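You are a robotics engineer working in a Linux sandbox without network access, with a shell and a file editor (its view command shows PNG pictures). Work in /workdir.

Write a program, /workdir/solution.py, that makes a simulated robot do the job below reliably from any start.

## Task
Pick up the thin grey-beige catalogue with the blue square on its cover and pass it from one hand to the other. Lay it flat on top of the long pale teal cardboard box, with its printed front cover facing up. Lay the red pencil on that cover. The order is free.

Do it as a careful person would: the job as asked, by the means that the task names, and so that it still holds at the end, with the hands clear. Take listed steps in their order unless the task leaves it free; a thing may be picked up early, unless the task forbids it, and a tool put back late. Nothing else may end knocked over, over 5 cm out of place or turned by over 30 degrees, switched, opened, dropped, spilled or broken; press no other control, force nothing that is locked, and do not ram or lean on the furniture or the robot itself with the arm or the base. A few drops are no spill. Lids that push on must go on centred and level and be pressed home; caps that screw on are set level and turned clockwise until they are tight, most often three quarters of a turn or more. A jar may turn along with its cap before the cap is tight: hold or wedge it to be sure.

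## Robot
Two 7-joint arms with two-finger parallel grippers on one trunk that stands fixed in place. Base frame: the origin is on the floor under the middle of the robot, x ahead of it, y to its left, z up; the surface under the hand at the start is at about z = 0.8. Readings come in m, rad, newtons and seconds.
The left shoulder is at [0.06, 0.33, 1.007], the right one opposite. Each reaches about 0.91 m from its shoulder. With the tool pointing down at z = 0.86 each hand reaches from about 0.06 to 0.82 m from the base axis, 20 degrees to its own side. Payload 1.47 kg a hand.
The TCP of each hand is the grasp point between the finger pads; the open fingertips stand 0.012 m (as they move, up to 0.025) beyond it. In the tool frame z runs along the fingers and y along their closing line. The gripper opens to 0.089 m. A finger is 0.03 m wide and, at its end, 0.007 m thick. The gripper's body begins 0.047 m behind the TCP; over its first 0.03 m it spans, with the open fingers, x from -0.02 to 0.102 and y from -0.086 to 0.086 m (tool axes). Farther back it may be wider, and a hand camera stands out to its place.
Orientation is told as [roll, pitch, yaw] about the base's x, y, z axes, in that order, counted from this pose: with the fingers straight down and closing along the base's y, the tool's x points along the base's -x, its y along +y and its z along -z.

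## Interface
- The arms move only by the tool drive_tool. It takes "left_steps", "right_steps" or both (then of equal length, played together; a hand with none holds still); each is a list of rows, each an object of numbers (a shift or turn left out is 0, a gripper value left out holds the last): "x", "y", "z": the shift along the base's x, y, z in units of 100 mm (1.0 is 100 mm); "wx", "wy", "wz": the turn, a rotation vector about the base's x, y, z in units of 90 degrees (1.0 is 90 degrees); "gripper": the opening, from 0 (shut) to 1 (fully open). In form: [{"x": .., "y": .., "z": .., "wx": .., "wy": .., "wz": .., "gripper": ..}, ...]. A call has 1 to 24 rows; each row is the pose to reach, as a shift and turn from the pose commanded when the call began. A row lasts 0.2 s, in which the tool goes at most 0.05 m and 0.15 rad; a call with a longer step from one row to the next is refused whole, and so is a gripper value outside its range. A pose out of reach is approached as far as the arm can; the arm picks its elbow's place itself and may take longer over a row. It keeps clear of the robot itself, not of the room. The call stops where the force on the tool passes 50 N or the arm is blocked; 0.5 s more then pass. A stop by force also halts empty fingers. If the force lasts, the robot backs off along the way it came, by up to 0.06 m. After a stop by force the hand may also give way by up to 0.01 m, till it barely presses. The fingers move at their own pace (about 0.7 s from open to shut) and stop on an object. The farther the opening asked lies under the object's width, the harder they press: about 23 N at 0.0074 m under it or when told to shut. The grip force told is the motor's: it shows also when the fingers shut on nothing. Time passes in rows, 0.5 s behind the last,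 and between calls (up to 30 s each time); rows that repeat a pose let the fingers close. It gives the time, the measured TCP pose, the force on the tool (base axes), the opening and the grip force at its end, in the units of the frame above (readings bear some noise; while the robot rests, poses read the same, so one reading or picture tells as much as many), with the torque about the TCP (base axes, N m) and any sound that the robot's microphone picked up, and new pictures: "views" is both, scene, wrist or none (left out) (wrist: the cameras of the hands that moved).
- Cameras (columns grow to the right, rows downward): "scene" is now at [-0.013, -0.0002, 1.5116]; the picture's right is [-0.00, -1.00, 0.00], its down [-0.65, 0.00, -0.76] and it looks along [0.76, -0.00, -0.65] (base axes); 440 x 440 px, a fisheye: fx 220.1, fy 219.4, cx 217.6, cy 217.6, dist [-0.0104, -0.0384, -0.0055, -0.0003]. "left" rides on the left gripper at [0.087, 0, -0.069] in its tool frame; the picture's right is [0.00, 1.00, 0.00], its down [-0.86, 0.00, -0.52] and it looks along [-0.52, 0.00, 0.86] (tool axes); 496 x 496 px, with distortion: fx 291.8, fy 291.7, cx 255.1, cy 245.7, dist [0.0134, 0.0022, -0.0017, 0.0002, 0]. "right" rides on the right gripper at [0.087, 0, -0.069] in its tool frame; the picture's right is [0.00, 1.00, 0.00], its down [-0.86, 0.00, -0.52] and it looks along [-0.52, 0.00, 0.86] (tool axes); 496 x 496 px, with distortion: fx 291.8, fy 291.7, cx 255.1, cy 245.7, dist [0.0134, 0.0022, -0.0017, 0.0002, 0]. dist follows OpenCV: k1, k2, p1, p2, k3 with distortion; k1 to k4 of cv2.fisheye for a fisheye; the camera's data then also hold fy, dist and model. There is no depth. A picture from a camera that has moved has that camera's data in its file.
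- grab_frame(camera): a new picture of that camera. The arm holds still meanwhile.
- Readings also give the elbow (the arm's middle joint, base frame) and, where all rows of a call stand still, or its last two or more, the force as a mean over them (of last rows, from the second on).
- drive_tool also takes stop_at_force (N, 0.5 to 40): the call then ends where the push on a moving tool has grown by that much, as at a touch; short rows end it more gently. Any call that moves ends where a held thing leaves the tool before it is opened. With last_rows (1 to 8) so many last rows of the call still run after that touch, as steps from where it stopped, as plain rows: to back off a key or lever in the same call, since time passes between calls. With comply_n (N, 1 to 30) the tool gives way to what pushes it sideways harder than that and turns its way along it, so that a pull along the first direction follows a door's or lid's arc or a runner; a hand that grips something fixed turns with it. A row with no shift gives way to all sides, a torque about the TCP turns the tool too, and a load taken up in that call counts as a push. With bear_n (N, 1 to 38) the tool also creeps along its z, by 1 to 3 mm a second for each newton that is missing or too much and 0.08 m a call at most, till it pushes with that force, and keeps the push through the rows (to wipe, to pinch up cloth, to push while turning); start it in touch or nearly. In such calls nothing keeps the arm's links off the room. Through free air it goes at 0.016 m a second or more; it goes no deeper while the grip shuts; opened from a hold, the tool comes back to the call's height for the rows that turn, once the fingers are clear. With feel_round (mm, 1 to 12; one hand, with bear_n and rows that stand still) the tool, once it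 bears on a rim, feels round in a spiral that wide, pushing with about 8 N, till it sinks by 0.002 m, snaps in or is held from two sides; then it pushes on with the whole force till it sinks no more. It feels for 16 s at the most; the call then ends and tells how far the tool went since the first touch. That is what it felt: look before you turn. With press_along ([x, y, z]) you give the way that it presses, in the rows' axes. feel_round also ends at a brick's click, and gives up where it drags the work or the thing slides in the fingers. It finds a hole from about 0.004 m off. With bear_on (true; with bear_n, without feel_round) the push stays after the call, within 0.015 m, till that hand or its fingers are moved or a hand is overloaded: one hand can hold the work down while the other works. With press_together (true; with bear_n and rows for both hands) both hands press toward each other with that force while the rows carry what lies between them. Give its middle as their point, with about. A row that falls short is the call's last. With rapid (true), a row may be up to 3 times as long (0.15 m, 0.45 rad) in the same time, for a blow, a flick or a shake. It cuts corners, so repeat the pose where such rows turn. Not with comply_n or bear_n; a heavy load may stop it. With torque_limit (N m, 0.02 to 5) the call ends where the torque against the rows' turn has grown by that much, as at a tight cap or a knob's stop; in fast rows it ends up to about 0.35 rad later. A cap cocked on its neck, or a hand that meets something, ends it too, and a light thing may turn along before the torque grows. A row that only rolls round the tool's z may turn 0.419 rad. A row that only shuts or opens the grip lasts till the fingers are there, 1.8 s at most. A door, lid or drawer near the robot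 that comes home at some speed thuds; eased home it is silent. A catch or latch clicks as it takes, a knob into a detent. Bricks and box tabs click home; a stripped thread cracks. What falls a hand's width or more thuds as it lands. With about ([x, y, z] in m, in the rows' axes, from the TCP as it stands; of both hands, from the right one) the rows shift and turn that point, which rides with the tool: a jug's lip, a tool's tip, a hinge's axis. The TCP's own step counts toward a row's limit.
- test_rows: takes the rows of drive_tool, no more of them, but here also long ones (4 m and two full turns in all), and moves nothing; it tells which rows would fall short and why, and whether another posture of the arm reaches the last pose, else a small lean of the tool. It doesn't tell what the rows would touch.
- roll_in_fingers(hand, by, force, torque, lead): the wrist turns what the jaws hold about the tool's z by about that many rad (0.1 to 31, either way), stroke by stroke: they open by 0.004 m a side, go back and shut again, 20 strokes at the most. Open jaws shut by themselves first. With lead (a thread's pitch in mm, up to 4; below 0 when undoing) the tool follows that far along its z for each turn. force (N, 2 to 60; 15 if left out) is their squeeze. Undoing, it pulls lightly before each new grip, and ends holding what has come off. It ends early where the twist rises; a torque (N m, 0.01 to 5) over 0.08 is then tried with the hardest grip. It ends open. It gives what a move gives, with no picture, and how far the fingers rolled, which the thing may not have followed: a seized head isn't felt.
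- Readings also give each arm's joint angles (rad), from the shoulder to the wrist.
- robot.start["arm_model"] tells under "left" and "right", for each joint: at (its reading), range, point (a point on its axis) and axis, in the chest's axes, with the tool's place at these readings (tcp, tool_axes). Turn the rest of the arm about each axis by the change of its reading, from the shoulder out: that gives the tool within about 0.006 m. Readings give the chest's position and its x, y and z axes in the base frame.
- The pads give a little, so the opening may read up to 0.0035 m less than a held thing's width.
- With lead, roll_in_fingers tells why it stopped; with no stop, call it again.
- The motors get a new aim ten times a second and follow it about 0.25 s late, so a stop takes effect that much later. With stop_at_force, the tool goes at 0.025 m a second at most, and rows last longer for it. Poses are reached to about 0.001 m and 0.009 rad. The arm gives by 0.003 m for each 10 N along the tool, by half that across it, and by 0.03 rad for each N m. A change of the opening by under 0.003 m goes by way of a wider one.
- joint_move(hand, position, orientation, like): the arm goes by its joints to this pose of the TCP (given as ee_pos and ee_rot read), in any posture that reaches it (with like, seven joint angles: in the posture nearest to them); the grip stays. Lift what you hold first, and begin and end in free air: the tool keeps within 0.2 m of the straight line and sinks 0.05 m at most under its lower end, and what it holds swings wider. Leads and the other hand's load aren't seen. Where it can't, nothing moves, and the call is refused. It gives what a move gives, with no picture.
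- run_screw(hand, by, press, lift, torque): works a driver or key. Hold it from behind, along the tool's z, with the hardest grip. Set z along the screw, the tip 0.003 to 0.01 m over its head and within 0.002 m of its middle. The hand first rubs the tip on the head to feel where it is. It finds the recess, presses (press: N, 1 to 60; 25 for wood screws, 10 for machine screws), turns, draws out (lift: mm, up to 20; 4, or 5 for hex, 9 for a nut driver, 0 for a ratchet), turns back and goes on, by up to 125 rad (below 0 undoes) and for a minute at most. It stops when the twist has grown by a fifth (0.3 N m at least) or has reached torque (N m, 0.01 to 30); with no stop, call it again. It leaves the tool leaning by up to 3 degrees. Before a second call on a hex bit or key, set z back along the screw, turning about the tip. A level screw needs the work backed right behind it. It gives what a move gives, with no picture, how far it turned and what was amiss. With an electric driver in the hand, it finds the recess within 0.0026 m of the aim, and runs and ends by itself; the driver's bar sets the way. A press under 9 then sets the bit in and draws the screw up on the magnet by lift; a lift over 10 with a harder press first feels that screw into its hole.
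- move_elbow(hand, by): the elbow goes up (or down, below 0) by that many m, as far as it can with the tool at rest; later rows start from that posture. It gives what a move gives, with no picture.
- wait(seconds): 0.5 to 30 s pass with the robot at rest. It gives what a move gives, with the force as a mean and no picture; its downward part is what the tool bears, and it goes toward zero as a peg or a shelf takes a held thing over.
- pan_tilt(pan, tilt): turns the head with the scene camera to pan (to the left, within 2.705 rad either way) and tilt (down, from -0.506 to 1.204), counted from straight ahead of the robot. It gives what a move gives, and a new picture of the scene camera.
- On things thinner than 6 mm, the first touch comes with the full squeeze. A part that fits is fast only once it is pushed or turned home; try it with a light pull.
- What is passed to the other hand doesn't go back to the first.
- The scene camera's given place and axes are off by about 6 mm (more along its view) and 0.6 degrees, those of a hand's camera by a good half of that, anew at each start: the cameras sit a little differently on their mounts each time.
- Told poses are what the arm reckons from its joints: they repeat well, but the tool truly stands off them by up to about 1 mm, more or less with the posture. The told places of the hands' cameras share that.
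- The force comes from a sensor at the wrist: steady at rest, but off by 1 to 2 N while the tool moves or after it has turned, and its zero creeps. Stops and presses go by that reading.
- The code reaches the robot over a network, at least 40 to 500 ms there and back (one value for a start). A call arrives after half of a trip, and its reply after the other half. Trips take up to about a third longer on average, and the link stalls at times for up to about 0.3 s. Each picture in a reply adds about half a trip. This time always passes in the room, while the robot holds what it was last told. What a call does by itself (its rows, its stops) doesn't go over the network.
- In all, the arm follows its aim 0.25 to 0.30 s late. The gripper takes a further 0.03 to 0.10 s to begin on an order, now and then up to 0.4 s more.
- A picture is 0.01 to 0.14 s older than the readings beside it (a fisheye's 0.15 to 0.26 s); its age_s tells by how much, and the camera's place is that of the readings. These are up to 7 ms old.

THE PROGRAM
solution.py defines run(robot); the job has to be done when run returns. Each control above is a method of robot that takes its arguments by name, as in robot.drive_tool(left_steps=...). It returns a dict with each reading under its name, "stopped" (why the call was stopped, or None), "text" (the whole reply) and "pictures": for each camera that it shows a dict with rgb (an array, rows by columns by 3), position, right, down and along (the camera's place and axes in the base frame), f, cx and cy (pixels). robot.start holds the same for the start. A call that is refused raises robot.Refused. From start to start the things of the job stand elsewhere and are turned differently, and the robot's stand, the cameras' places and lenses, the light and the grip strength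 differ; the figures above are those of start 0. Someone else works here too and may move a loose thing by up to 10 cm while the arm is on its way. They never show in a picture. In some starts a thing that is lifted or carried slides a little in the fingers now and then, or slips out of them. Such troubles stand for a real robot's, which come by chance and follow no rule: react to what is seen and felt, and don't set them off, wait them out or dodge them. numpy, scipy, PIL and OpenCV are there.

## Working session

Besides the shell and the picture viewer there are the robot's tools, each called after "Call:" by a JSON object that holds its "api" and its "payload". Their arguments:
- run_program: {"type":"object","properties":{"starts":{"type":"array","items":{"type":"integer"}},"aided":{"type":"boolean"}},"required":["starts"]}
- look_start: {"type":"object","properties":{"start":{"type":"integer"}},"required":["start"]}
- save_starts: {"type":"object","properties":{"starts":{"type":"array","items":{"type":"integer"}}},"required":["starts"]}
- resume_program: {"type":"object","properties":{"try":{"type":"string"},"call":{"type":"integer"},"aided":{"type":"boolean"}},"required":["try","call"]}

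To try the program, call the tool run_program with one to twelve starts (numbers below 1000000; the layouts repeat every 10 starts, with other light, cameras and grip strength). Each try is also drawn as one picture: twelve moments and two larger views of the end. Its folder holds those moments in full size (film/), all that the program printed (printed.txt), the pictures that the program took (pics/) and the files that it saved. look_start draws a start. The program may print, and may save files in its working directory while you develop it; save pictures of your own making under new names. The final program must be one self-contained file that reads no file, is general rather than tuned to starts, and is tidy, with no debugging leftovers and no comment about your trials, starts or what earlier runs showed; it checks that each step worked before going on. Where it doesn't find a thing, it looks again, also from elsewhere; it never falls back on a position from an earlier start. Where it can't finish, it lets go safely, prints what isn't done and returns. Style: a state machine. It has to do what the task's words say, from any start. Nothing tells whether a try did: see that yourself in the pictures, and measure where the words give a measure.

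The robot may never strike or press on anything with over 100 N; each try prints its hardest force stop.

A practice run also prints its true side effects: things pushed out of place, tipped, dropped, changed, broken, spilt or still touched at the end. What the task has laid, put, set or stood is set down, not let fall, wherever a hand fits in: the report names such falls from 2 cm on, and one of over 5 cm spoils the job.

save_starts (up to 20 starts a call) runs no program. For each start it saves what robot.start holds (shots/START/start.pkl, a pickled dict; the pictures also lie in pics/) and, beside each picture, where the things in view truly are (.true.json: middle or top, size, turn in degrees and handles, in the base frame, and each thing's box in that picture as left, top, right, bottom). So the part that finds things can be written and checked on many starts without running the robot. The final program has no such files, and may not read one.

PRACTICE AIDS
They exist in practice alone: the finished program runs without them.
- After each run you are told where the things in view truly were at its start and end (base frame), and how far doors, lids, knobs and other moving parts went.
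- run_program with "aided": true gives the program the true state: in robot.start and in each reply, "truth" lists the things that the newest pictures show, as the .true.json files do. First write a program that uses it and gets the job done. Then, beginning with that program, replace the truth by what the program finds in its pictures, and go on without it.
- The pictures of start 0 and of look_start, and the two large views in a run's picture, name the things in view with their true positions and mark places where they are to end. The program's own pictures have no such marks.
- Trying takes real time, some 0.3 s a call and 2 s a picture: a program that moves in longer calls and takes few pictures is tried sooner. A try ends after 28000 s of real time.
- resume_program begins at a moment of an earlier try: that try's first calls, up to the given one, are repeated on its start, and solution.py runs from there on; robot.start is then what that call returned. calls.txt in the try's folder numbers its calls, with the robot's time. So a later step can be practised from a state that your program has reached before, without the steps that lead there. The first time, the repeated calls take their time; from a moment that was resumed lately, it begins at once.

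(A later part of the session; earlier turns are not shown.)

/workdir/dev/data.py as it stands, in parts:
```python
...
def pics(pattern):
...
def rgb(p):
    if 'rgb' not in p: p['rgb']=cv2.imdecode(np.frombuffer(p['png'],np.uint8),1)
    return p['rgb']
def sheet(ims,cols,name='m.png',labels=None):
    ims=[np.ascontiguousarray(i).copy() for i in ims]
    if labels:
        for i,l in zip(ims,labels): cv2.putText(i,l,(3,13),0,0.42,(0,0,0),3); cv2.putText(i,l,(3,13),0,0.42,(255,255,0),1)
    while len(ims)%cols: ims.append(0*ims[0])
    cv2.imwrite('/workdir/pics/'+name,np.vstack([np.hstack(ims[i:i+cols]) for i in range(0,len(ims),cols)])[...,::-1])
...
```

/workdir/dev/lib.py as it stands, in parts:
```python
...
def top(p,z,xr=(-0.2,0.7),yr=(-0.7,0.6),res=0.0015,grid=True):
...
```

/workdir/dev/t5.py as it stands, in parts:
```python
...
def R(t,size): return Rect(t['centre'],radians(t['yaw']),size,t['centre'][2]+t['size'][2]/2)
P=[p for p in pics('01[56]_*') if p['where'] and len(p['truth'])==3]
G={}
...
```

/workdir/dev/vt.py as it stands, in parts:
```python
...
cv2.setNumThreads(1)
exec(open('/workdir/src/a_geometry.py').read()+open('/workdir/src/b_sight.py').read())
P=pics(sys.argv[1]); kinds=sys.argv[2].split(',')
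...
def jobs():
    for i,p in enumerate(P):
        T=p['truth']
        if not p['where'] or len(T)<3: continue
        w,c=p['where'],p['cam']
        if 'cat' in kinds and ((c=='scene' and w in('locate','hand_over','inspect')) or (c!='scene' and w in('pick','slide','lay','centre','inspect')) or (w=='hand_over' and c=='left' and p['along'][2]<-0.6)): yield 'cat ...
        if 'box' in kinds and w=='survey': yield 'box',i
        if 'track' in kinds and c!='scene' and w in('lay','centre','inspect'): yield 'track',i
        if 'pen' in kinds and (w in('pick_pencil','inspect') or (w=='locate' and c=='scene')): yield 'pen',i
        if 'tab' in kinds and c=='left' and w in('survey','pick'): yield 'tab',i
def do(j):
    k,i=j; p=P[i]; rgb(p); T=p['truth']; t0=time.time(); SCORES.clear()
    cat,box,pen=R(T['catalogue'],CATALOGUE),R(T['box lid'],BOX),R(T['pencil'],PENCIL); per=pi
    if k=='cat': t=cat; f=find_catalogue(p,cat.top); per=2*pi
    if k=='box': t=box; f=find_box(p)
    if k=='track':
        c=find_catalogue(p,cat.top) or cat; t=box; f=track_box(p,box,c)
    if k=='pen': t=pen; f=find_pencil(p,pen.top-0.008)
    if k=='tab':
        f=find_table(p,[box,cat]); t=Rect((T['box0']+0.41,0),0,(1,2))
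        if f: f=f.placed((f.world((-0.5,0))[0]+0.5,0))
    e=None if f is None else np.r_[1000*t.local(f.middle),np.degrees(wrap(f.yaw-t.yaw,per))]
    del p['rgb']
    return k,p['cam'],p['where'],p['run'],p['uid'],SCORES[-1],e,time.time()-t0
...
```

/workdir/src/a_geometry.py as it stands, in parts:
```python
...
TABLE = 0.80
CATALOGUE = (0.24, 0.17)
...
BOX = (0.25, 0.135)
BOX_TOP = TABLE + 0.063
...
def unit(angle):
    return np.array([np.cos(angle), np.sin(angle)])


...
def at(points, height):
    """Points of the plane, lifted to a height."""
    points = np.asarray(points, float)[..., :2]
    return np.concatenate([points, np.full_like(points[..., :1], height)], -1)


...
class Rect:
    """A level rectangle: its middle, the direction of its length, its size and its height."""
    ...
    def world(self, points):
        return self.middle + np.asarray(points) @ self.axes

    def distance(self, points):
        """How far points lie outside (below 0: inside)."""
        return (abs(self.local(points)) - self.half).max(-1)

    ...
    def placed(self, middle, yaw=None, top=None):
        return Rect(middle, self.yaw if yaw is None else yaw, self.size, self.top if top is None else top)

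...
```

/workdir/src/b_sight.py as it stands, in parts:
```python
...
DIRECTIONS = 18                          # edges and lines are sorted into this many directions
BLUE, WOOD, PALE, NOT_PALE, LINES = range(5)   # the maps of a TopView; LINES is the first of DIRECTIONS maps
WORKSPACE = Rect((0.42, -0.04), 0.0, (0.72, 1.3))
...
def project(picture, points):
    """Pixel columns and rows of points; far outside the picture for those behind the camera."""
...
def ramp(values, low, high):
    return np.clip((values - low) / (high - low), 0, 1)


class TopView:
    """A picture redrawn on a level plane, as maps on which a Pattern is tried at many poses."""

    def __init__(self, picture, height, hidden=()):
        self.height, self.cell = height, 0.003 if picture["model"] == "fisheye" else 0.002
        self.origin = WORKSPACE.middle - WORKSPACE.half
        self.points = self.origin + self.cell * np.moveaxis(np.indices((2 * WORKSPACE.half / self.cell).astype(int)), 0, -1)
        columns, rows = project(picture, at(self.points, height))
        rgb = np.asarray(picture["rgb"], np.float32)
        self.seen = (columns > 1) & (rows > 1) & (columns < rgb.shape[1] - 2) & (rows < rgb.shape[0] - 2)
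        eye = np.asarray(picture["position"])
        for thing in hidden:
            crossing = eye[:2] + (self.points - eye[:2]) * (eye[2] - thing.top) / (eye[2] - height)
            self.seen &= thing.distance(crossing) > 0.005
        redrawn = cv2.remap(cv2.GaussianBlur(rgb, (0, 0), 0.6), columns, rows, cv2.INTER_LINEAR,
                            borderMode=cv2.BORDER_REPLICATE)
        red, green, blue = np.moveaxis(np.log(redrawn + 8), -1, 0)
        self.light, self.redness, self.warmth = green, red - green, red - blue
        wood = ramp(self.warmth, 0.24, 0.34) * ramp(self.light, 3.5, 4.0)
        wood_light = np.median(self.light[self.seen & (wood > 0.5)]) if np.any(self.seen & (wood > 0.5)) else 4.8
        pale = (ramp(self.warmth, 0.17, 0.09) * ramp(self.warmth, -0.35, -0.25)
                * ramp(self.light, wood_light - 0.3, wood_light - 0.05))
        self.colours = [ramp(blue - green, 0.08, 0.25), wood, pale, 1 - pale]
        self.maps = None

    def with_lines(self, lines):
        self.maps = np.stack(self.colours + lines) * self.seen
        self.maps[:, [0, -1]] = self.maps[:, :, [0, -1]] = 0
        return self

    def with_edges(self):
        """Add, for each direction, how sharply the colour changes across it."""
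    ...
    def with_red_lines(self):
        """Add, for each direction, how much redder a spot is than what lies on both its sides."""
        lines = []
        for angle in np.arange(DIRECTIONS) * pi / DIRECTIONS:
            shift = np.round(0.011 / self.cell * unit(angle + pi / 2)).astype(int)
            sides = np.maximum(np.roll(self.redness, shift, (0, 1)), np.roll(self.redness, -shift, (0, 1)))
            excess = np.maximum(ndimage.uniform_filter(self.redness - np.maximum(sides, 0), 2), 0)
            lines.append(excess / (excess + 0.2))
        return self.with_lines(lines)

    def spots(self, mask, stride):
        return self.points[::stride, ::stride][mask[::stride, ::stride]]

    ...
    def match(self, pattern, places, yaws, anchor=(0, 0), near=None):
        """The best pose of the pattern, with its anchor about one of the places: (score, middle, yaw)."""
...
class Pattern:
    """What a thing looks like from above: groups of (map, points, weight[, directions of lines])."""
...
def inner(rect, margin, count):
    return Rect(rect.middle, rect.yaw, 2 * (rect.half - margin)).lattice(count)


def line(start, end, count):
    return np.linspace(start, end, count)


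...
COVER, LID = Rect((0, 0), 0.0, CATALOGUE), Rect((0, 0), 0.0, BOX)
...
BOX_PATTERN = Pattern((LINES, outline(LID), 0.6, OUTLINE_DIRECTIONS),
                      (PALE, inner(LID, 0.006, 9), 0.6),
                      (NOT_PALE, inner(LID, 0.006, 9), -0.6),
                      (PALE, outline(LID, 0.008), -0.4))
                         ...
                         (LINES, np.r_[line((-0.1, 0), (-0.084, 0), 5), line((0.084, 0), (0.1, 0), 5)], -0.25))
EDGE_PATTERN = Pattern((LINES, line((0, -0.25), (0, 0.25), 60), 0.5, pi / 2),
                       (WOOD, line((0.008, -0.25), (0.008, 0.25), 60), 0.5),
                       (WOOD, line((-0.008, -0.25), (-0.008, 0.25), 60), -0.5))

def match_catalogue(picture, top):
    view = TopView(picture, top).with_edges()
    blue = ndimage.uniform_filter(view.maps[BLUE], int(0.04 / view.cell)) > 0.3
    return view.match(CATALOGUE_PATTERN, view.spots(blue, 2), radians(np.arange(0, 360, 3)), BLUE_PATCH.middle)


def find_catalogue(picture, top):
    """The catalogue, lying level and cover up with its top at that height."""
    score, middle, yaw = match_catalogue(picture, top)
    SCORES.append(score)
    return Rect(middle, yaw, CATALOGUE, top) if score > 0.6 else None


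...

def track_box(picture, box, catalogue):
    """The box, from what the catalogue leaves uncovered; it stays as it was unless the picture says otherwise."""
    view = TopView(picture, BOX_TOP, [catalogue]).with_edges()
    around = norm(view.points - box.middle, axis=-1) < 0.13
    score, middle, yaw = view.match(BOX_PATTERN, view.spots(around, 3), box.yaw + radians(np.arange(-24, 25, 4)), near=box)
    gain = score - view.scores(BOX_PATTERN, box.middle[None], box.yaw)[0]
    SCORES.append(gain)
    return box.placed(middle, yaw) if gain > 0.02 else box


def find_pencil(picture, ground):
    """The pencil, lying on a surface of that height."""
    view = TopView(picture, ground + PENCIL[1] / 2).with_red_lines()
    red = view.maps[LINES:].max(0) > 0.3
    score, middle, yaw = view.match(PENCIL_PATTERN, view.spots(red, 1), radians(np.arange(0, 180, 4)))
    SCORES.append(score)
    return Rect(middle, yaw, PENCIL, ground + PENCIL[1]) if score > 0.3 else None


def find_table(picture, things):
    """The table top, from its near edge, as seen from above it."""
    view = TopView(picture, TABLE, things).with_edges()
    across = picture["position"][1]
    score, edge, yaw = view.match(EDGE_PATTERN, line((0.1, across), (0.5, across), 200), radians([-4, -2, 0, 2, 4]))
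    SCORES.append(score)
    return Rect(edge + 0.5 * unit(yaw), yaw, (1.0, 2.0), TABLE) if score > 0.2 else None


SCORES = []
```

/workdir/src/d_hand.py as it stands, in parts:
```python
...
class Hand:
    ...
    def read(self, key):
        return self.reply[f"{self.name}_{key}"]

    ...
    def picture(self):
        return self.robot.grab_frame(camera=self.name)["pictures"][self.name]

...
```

```bash
cd /workdir/dev; sed -i "s/len(p\['truth'\])==3/len(p['truth'])>=4/" t5.py; python t5.py 2>&1 | tail -60
```

```text
(False, 'centre', 'blue') 22 [-0.64 -1.6  -0.68] [-0.37 -1.29 -0.46] [ 0.05 -0.9  -0.26]
(False, 'lay', 'blue') 22 [-0.8  -1.89 -0.91] [-0.53 -1.75 -0.8 ] [-0.23 -1.7  -0.76]
(False, 'pick', 'blue') 44 [-0.49 -1.68 -0.76] [-0.31 -1.34 -0.51] [ 0.01 -0.87 -0.23]
(False, 'slide', 'blue') 7 [-0.69 -1.57 -0.66] [-0.12 -1.09 -0.37] [-0.04 -1.   -0.28]
(False, 'survey', 'blue') 7 [-0.45 -1.84 -0.9 ] [-0.35 -1.71 -0.81] [-0.04 -1.42 -0.55]
(True, 'locate', 'blue') 22 [-0.46 -1.85 -0.87] [-0.31 -1.66 -0.77] [-0.05 -1.17 -0.41]
(True, 'survey', 'blue') 11 [-0.46 -1.84 -0.87] [-0.3  -1.66 -0.78] [-0.06 -1.19 -0.43]
(False, 'survey', 'box') 11 [ 0.32 -0.59 -0.21] [ 0.37 -0.57 -0.2 ] [ 0.57 -0.55 -0.18]
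(True, 'locate', 'box') 22 [ 0.18 -0.66 -0.23] [ 0.26 -0.6  -0.2 ] [ 0.5  -0.56 -0.19]
(True, 'survey', 'box') 11 [ 0.19 -0.66 -0.23] [ 0.31 -0.6  -0.2 ] [ 0.53 -0.56 -0.19]
(False, 'centre', 'cover') 22 [-0.15 -0.44 -0.12] [-0.04 -0.41 -0.11] [ 0.11 -0.37 -0.09]
(False, 'lay', 'cover') 22 [-0.49 -0.48 -0.14] [-0.29 -0.42 -0.12] [ 0.06 -0.38 -0.1 ]
(False, 'pick', 'cover') 44 [-0.21 -0.48 -0.13] [ 0.07 -0.43 -0.11] [ 0.21 -0.39 -0.08]
(False, 'slide', 'cover') 7 [-0.17 -0.47 -0.12] [ 0.1  -0.42 -0.11] [ 0.26 -0.4  -0.1 ]
(False, 'survey', 'cover') 6 [-0.03 -0.41 -0.12] [ 0.01 -0.38 -0.1 ] [ 0.28 -0.36 -0.09]
(True, 'locate', 'cover') 22 [-0.04 -0.45 -0.12] [ 0.07 -0.41 -0.11] [ 0.14 -0.37 -0.09]
(True, 'survey', 'cover') 11 [-0.04 -0.45 -0.12] [ 0.07 -0.41 -0.11] [ 0.15 -0.37 -0.09]
(False, 'centre', 'wood') 22 [4.76 0.4  0.07 0.43] [4.93 0.54 0.13 0.47] [5.2  0.59 0.17 0.5 ]
(False, 'hand_over', 'wood') 22 [4.4  0.26 0.04 0.1 ] [4.95 0.54 0.14 0.42] [5.27 0.63 0.18 0.49]
(False, 'inspect', 'wood') 8 [4.83 0.43 0.1  0.46] [4.87 0.55 0.14 0.48] [5.26 0.59 0.17 0.5 ]
(False, 'lay', 'wood') 22 [4.58 0.47 0.11 0.32] [4.84 0.53 0.13 0.42] [5.27 0.6  0.17 0.46]
(False, 'lay_pencil', 'wood') 18 [4.76 0.41 0.08 0.16] [5.02 0.55 0.13 0.27] [5.44 0.7  0.19 0.61]
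(False, 'pick', 'wood') 44 [4.79 0.44 0.09 0.42] [4.97 0.57 0.14 0.5 ] [5.22 0.69 0.21 0.59]
(False, 'pick_pencil', 'wood') 36 [4.51 0.41 0.09 0.13] [4.92 0.56 0.15 0.51] [5.35 0.83 0.31 0.71]
(False, 'slide', 'wood') 7 [4.82 0.42 0.09 0.48] [4.92 0.51 0.11 0.51] [5.22 0.54 0.13 0.57]
(False, 'survey', 'wood') 11 [4.81 0.4  0.07 0.4 ] [4.89 0.54 0.14 0.44] [5.11 0.59 0.16 0.5 ]
(True, 'hand_over', 'wood') 22 [4.75 0.47 0.09 0.24] [5.04 0.56 0.14 0.36] [5.28 0.63 0.19 0.47]
(True, 'inspect', 'wood') 8 [4.91 0.49 0.1  0.43] [5.07 0.57 0.15 0.53] [5.26 0.65 0.19 0.6 ]
(True, 'locate', 'wood') 22 [4.89 0.49 0.1  0.39] [5.08 0.56 0.15 0.55] [5.26 0.65 0.19 0.59]
(True, 'pick_pencil', 'wood') 16 [4.9  0.49 0.1  0.41] [5.02 0.59 0.15 0.59] [5.26 0.65 0.19 0.62]
(True, 'survey', 'wood') 11 [4.89 0.49 0.1  0.38] [5.08 0.56 0.15 0.55] [5.27 0.65 0.19 0.59]
```

```bash
cd /workdir; python - <<'E'
s=open('src/b_sight.py').read()
s=s.replace('''BLUE, WOOD, PALE, NOT_PALE, LINES = range(5)   # the maps of a TopView; LINES is the first of DIRECTIONS maps''','''BLUE, WOOD, PALE, LINES = range(4)       # the maps of a TopView; LINES is the first of DIRECTIONS maps''')
a=s.index("        red, green, blue = np.moveaxis(np.log"); b=s.index("        self.maps = None")
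s=s[:a]+'''        red, green, blue = np.moveaxis(np.log(redrawn + 8), -1, 0)
        self.light, self.warmth, self.redness = against_wood(np.array([green, red - blue, red - green]), self.seen)
        blueness = ramp(self.redness - self.warmth, 0.48, 0.62)
        self.colours = [blueness,
                        ramp(self.warmth, -0.22, -0.12) * ramp(self.light, -1.1, -0.7),
                        ramp(self.warmth, -0.44, -0.52) * ramp(self.light, -0.4, -0.15) * (1 - blueness)]
'''+s[b:]
s=s.replace('''class TopView:''','''def against_wood(planes, seen):
    """Brightness, warmth and redness counted from those of the table's wood, which cancels a colour cast."""
    light, warmth, _ = planes
    wood = seen & (light > 3.8) & (warmth > 0.25) & (warmth < 0.85)
    if wood.sum() < 500:
        return planes - np.float32([4.9, 0.55, 0.14])[:, None, None]
    wood &= abs(warmth - np.percentile(warmth[wood], 70)) < 0.12
    return planes - np.median(planes[:, wood], axis=1)[:, None, None]


class TopView:''')
s=s.replace("np.maximum(sides, 0), 2)","np.maximum(sides, -0.14), 2)")
s=s.replace("(NOT_PALE, inner(LID, 0.006, 9), -0.6)","(WOOD, inner(LID, 0.006, 9), -0.6)")
a=s.index("def find_table"); b=s.index("SCORES = []")
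s=s[:a]+'''def find_table(picture, box, *others):
    """The table top, from its near edge in front of the box."""
    view = TopView(picture, TABLE, (box, *others)).with_edges()
    across = picture["position"][1]
    places = line((0.1, across), (box.middle[0] - 0.03, across), 120)
    score, edge, yaw = view.match(EDGE_PATTERN, places, radians([-4, -2, 0, 2, 4]))
    SCORES.append(score)
    return Rect(edge + 0.5 * unit(yaw), yaw, (1.0, 2.0), TABLE) if score > 0.2 else None


'''+s[b:]
open('src/b_sight.py','w').write(s)
v=open('dev/vt.py').read()
v=v.replace("find_table(p,[box,cat])","find_table(p,box,*([cat] if p['where']=='pick' else []))").replace("len(T)<3","len(T)<4")
open('dev/vt.py','w').write(v)
E
cd dev; time python vt.py '016_*' cat,box,track,pen,tab
```

```text
('box', 'scene', 'survey') 10 miss 0 score 0.86 0.90 0.98 mean [-2.   5.4  0.2] sd [9.2 6.9 0.5] max [15.2 14.8  1.4] 0.5s
('box', 'left', 'survey') 10 miss 0 score 1.04 1.07 1.09 mean [ 0.5  0.2 -0.1] sd [1.9 1.7 0.2] max [4.7 3.3 0.5] 0.7s
('tab', 'left', 'survey') 10 miss 0 score 0.44 0.58 0.82 mean [-1.2 -0.  -0.1] sd [3.7 0.  0.3] max [7.8 0.  0.4] 0.3s
('cat', 'scene', 'locate') 20 miss 0 score 1.00 1.05 1.09 mean [ 1.2 -2.6  0.5] sd [8.  9.7 0.6] max [16.4 15.6  1.3] 0.2s
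('pen', 'scene', 'locate') 20 miss 0 score 0.34 0.42 0.50 mean [ 1.4  3.1 -0.1] sd [12.3  8.4  0.5] max [26.3 15.9  1.1] 0.1s
      016_start23 5 0.35 [26.3 14.9  0.1]
('cat', 'left', 'pick') 41 miss 0 score 0.93 1.09 1.16 mean [-1.   0.6  0.1] sd [1.5 1.6 0.4] max [4.4 4.7 0.9] 0.5s
('tab', 'left', 'pick') 41 miss 0 score 0.27 0.35 0.64 mean [-12.4  -0.    0.1] sd [29.6  0.   0.4] max [94.8  0.   1.1] 0.3s
      016_start11 7 0.31 [-92.7  -0.   -0. ]
      016_start11 9 0.34 [-94.8  -0.    0. ]
      016_start11 10 0.29 [-94.8  -0.    0. ]
      016_start11 11 0.29 [-94.8  -0.    0. ]
('cat', 'left', 'hand_over') 10 miss 0 score 0.67 1.04 1.11 mean [0.3 0.9 0.2] sd [1.7 2.1 0.5] max [3.7 4.6 1. ] 0.5s
('cat', 'scene', 'hand_over') 20 miss 0 score 0.89 0.97 1.02 mean [ 0.6 -3.3  0.4] sd [8.8 9.9 0.8] max [15.1 21.3  1.5] 0.2s
('cat', 'right', 'lay') 20 miss 0 score 0.94 1.00 1.06 mean [ 0.1 -1.1  0.1] sd [3.6 2.  0.5] max [7.5 4.5 0.9] 0.7s
('track', 'right', 'lay') 20 miss 0 score 0.00 0.03 0.17 mean [ 2.2 -0.3 -0.2] sd [3.8 1.6 0.7] max [13.   6.2  2.1] 1.3s
      016_start10 15 0.12 [13.  -6.2  1.3]
('cat', 'left', 'centre') 20 miss 0 score 0.92 1.06 1.12 mean [0.9 0.6 0.2] sd [2.2 2.  0.5] max [5.1 4.8 1. ] 0.5s
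('track', 'left', 'centre') 20 miss 0 score 0.00 0.06 0.16 mean [ -2.1 -25.9   0.1] sd [12.2 34.3  0.5] max [ 53.8 122.3   1.3] 1.2s
      016_start10 17 0.10 [  4.6 -83.4  -0.7]
      016_start14 17 0.12 [ -4.3 -35.8   0.1]
      016_start15 17 0.14 [  2.5 -42.4   1.3]
      016_start16 23 0.16 [ -2.8 -44.   -0.2]
('pen', 'scene', 'pick_pencil') 11 miss 0 score 0.33 0.41 0.49 mean [5.  4.2 0. ] sd [8.9 8.7 0.7] max [17.3 15.9  1.5] 0.1s
('pen', 'right', 'pick_pencil') 33 miss 0 score 0.35 0.70 0.75 mean [ 4.   0.6 -0. ] sd [13.6  2.4  0.8] max [59.4  5.6  1.8] 0.2s
      016_start10 19 0.63 [16.6 -2.9  0.4]
      016_start10 20 0.70 [12.5  2.2  0. ]
      016_start10 21 0.35 [59.4  5.6 -1. ]
      016_start10 23 0.71 [15.2 -3.7  0. ]
('cat', 'left', 'inspect') 8 miss 0 score 0.92 1.05 1.11 mean [ 1.2 -0.   0.1] sd [2.4 1.9 0.5] max [5.7 3.4 0.9] 0.5s
('track', 'left', 'inspect') 8 miss 0 score 0.05 0.11 0.15 mean [ -8.8 -60.7   0.1] sd [17.5 28.7  0.9] max [ 54.5 121.5   1.9] 1.2s
      016_start10 28 0.06 [  1.  -82.   -0.2]
      016_start11 26 0.05 [ -4.  -66.2  -0.6]
      016_start14 24 0.12 [ -4.3 -38.   -0.1]
      016_start15 24 0.14 [  2.5 -41.8   0.8]
('pen', 'left', 'inspect') 8 miss 0 score 0.67 0.70 0.70 mean [-2.5  1.  -0.1] sd [6.9 1.6 1.1] max [15.   3.   1.6] 0.2s
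      016_start14 24 0.70 [15.   1.5 -0.2]
('cat', 'scene', 'inspect') 8 miss 0 score 0.95 0.98 0.99 mean [ 2.  -0.8  0.2] sd [10.1  9.7  0.5] max [18.9 15.4  1. ] 0.2s
('pen', 'scene', 'inspect') 8 miss 0 score 0.54 0.55 0.58 mean [0.6 3.4 0.9] sd [8.8 9.3 1.4] max [15.5 15.   2.1] 0.1s
('cat', 'right', 'slide') 7 miss 0 score 1.08 1.09 1.18 mean [-0.1 -1.6  0. ] sd [2.  1.  0.5] max [3.4 3.7 0.8] 0.5s
real	1m26.146s
user	2m36.238s
sys	0m9.775s
```

```bash
cd /workdir/dev; cat > t5.py <<'E'
from data import *
from lib import top
exec(open('/workdir/src/a_geometry.py').read()+open('/workdir/src/b_sight.py').read())
def R(t,size): return Rect(t['centre'],radians(t['yaw']),size,t['centre'][2]+t['size'][2]/2)
sel=[('016_start11',7,0.8),('016_start16',23,BOX_TOP),('016_start10',15,BOX_TOP),('016_start10',17,BOX_TOP)]
ims=[];ims2=[];L=[]
for r,u,z in sel:
    p=[p for p in pics(r) if p['uid']==u][0]
    T=p['truth']; cat,box=R(T['catalogue'],CATALOGUE),R(T['box lid'],BOX)
    rgb(p); v=TopView(p,z,[cat]+([box] if z<0.81 else []))
    im=(255*np.dstack([v.colours[WOOD],v.colours[PALE],v.colours[BLUE]])*v.seen[...,None]+60*(~v.seen[...,None])).astype(np.uint8)[:280,200:550][::-1,::-1]
    ims2.append(im); L.append(p['run']); ims.append(top(p,z,xr=(0.061,0.62),yr=(-0.289,0.41),res=0.002))
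sheet(ims+ims2,4,labels=L)
E
python t5.py
```

```text
(no output)
```

View /workdir/pics/m.png

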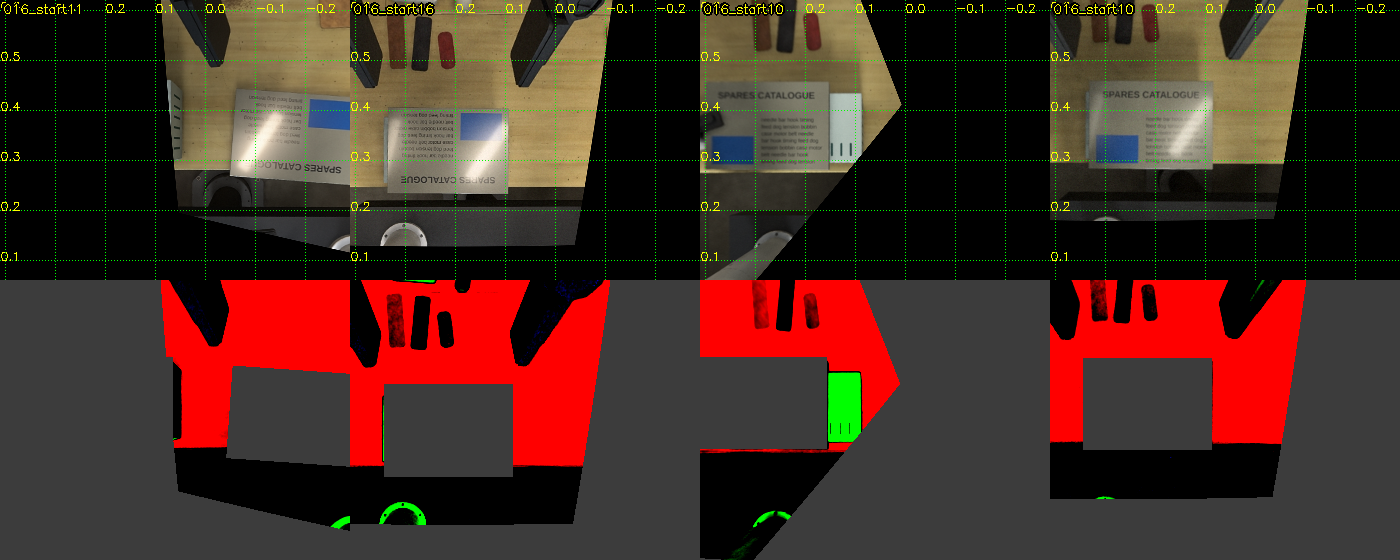

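```bash
cd /workdir; python - <<'E'
s=open('src/b_sight.py').read()
a=s.index("EDGE_PATTERN = "); b=s.index("def match_catalogue")
s=s[:a]+'''EDGE_PATTERN = Pattern(*[(WOOD, line((x, -0.25), (x, 0.25), 60), np.sign(x) / 3)
                         for x in (-0.008, -0.004, -0.001, 0.001, 0.004, 0.008)])


'''+s[b:]
a=s.index("def track_box"); b=s.index("def find_pencil")
s=s[:a]+'''def track_box(picture, box, catalogue):
    """The box, from what the catalogue leaves uncovered; it stays as it was unless the picture contradicts that."""
    view = TopView(picture, BOX_TOP, [catalogue]).with_edges()
    beyond = box.distance(view.points)
    amiss = view.maps[WOOD] * (beyond < -0.012) + view.maps[PALE] * (beyond > 0.012) * (beyond < 0.05)
    SCORES.append(amiss.sum() * view.cell ** 2 * 1e3)
    if amiss.sum() * view.cell ** 2 < 0.001:
        return box
    around = view.spots(norm(view.points - box.middle, axis=-1) < 0.13, 3)
    _, middle, yaw = view.match(BOX_PATTERN, around, box.yaw + radians(np.arange(-24, 25, 4)), near=box)
    return box.placed(middle, yaw)


'''+s[b:]
s=s.replace('''    view = TopView(picture, TABLE, (box, *others)).with_edges()''','''    view = TopView(picture, TABLE, (box, *others)).with_lines([])''')
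s=s.replace("TABLE) if score > 0.2 else None","TABLE) if score > 0.15 else None")
open('src/b_sight.py','w').write(s)
v=open('dev/vt.py').read()
v=v.replace("    if k=='pen':","""    if k=='moved':
        c=find_catalogue(p,cat.top) or cat; t=box; rs=np.random.RandomState(i); f=track_box(p,box.placed(box.middle+rs.uniform(0.05,0.1)*unit(rs.uniform(0,6.28)),box.yaw+rs.uniform(-0.2,0.2)),c)
    if k=='fpen':
        c_,r_=project(p,at(pen.world([(-0.09,0),(0.09,0)]),pen.top)); im=p['rgb'].copy(); m=np.zeros(im.shape[:2],np.uint8)
        cv2.line(m,(int(c_[0]),int(r_[0])),(int(c_[1]),int(r_[1])),255,16 if p['cam']=='scene' else 60); p['rgb']=cv2.inpaint(im,m,3,cv2.INPAINT_NS)
        t=pen; f=find_pencil(p,0.8)
    if k=='wcat': t=cat; f=find_catalogue(p,0.874 if cat.top<0.83 else 0.811)
    if k=='pen':""").replace("        if 'pen' in kinds","""        if 'moved' in kinds and c!='scene' and w in('lay',): yield 'moved',i
        if 'fpen' in kinds and (w in('pick_pencil','inspect') or (w=='locate' and c=='scene')): yield 'fpen',i
        if 'wcat' in kinds and w in('locate','inspect','slide'): yield 'wcat',i
        if 'pen' in kinds""")
open('dev/vt.py','w').write(v)
E
cd dev; time python vt.py '016_*' track,tab,moved 8;  python vt.py '016_*' fpen,wcat 0
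```

```text
('tab', 'left', 'survey') 10 miss 0 score 0.19 0.43 0.75 mean [-1.3 -0.  -0.2] sd [2.4 0.  0.3] max [5.7 0.  0.9] 0.2s
('tab', 'left', 'pick') 41 miss 0 score 0.16 0.32 0.53 mean [ 1.4  0.  -0.5] sd [2.7 0.  0.3] max [6.3 0.  1.1] 0.2s
('track', 'right', 'lay') 20 miss 0 score 0.00 0.00 0.56 mean [0. 0. 0.] sd [0. 0. 0.] max [0. 0. 0.] 1.5s
('moved', 'right', 'lay') 20 miss 0 score 2.42 4.79 13.19 mean [ 2.6 -0.3 -0.2] sd [3.9 2.7 0.8] max [13.   7.7  2. ] 2.0s
      016_start10 15 6.69 [13.  -7.7  1.3]
('track', 'left', 'centre') 20 miss 0 score 0.00 0.00 0.16 mean [0. 0. 0.] sd [0. 0. 0.] max [0. 0. 0.] 1.1s
('track', 'left', 'inspect') 8 miss 0 score 0.00 0.00 0.17 mean [0. 0. 0.] sd [0. 0. 0.] max [0. 0. 0.] 1.3s
('fpen', 'scene', 'locate') 20 miss 20 score 0.18 0.22 0.25 0.1s
('wcat', 'scene', 'locate') 20 miss 7 score 0.55 0.62 0.78 mean [31.9  5.4 -0.3] sd [ 9.7 12.9  0.7] max [49.3 28.6  1.6] 0.3s
('fpen', 'scene', 'pick_pencil') 11 miss 11 score 0.18 0.22 0.24 0.1s
('fpen', 'right', 'pick_pencil') 33 miss 31 score 0.06 0.18 0.39 mean [185.2  61.8   4.1] sd [155.8  56.3   6.4] max [340.9 118.1  10.5] 0.2s
('fpen', 'left', 'inspect') 8 miss 8 score 0.08 0.12 0.22 0.3s
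('wcat', 'left', 'inspect') 8 miss 1 score 0.60 0.63 0.67 mean [-18.4 -14.6  -0.1] sd [6.  5.6 0.5] max [26.7 19.9  1. ] 1.0s
('fpen', 'scene', 'inspect') 8 miss 8 score 0.19 0.22 0.25 0.1s
('wcat', 'scene', 'inspect') 8 miss 0 score 0.66 0.72 0.79 mean [-6.3 -7.5 -0.1] sd [29.9 49.6  1.2] max [44.3 65.2  2.4] 0.3s
('wcat', 'right', 'slide') 7 miss 6 score 0.38 0.53 0.60 mean [-20.1  12.    0. ] sd [0. 0. 0.] max [20.1 12.   0. ] 0.5s
real	0m58.349s
user	1m45.966s
sys	0m5.281s
```

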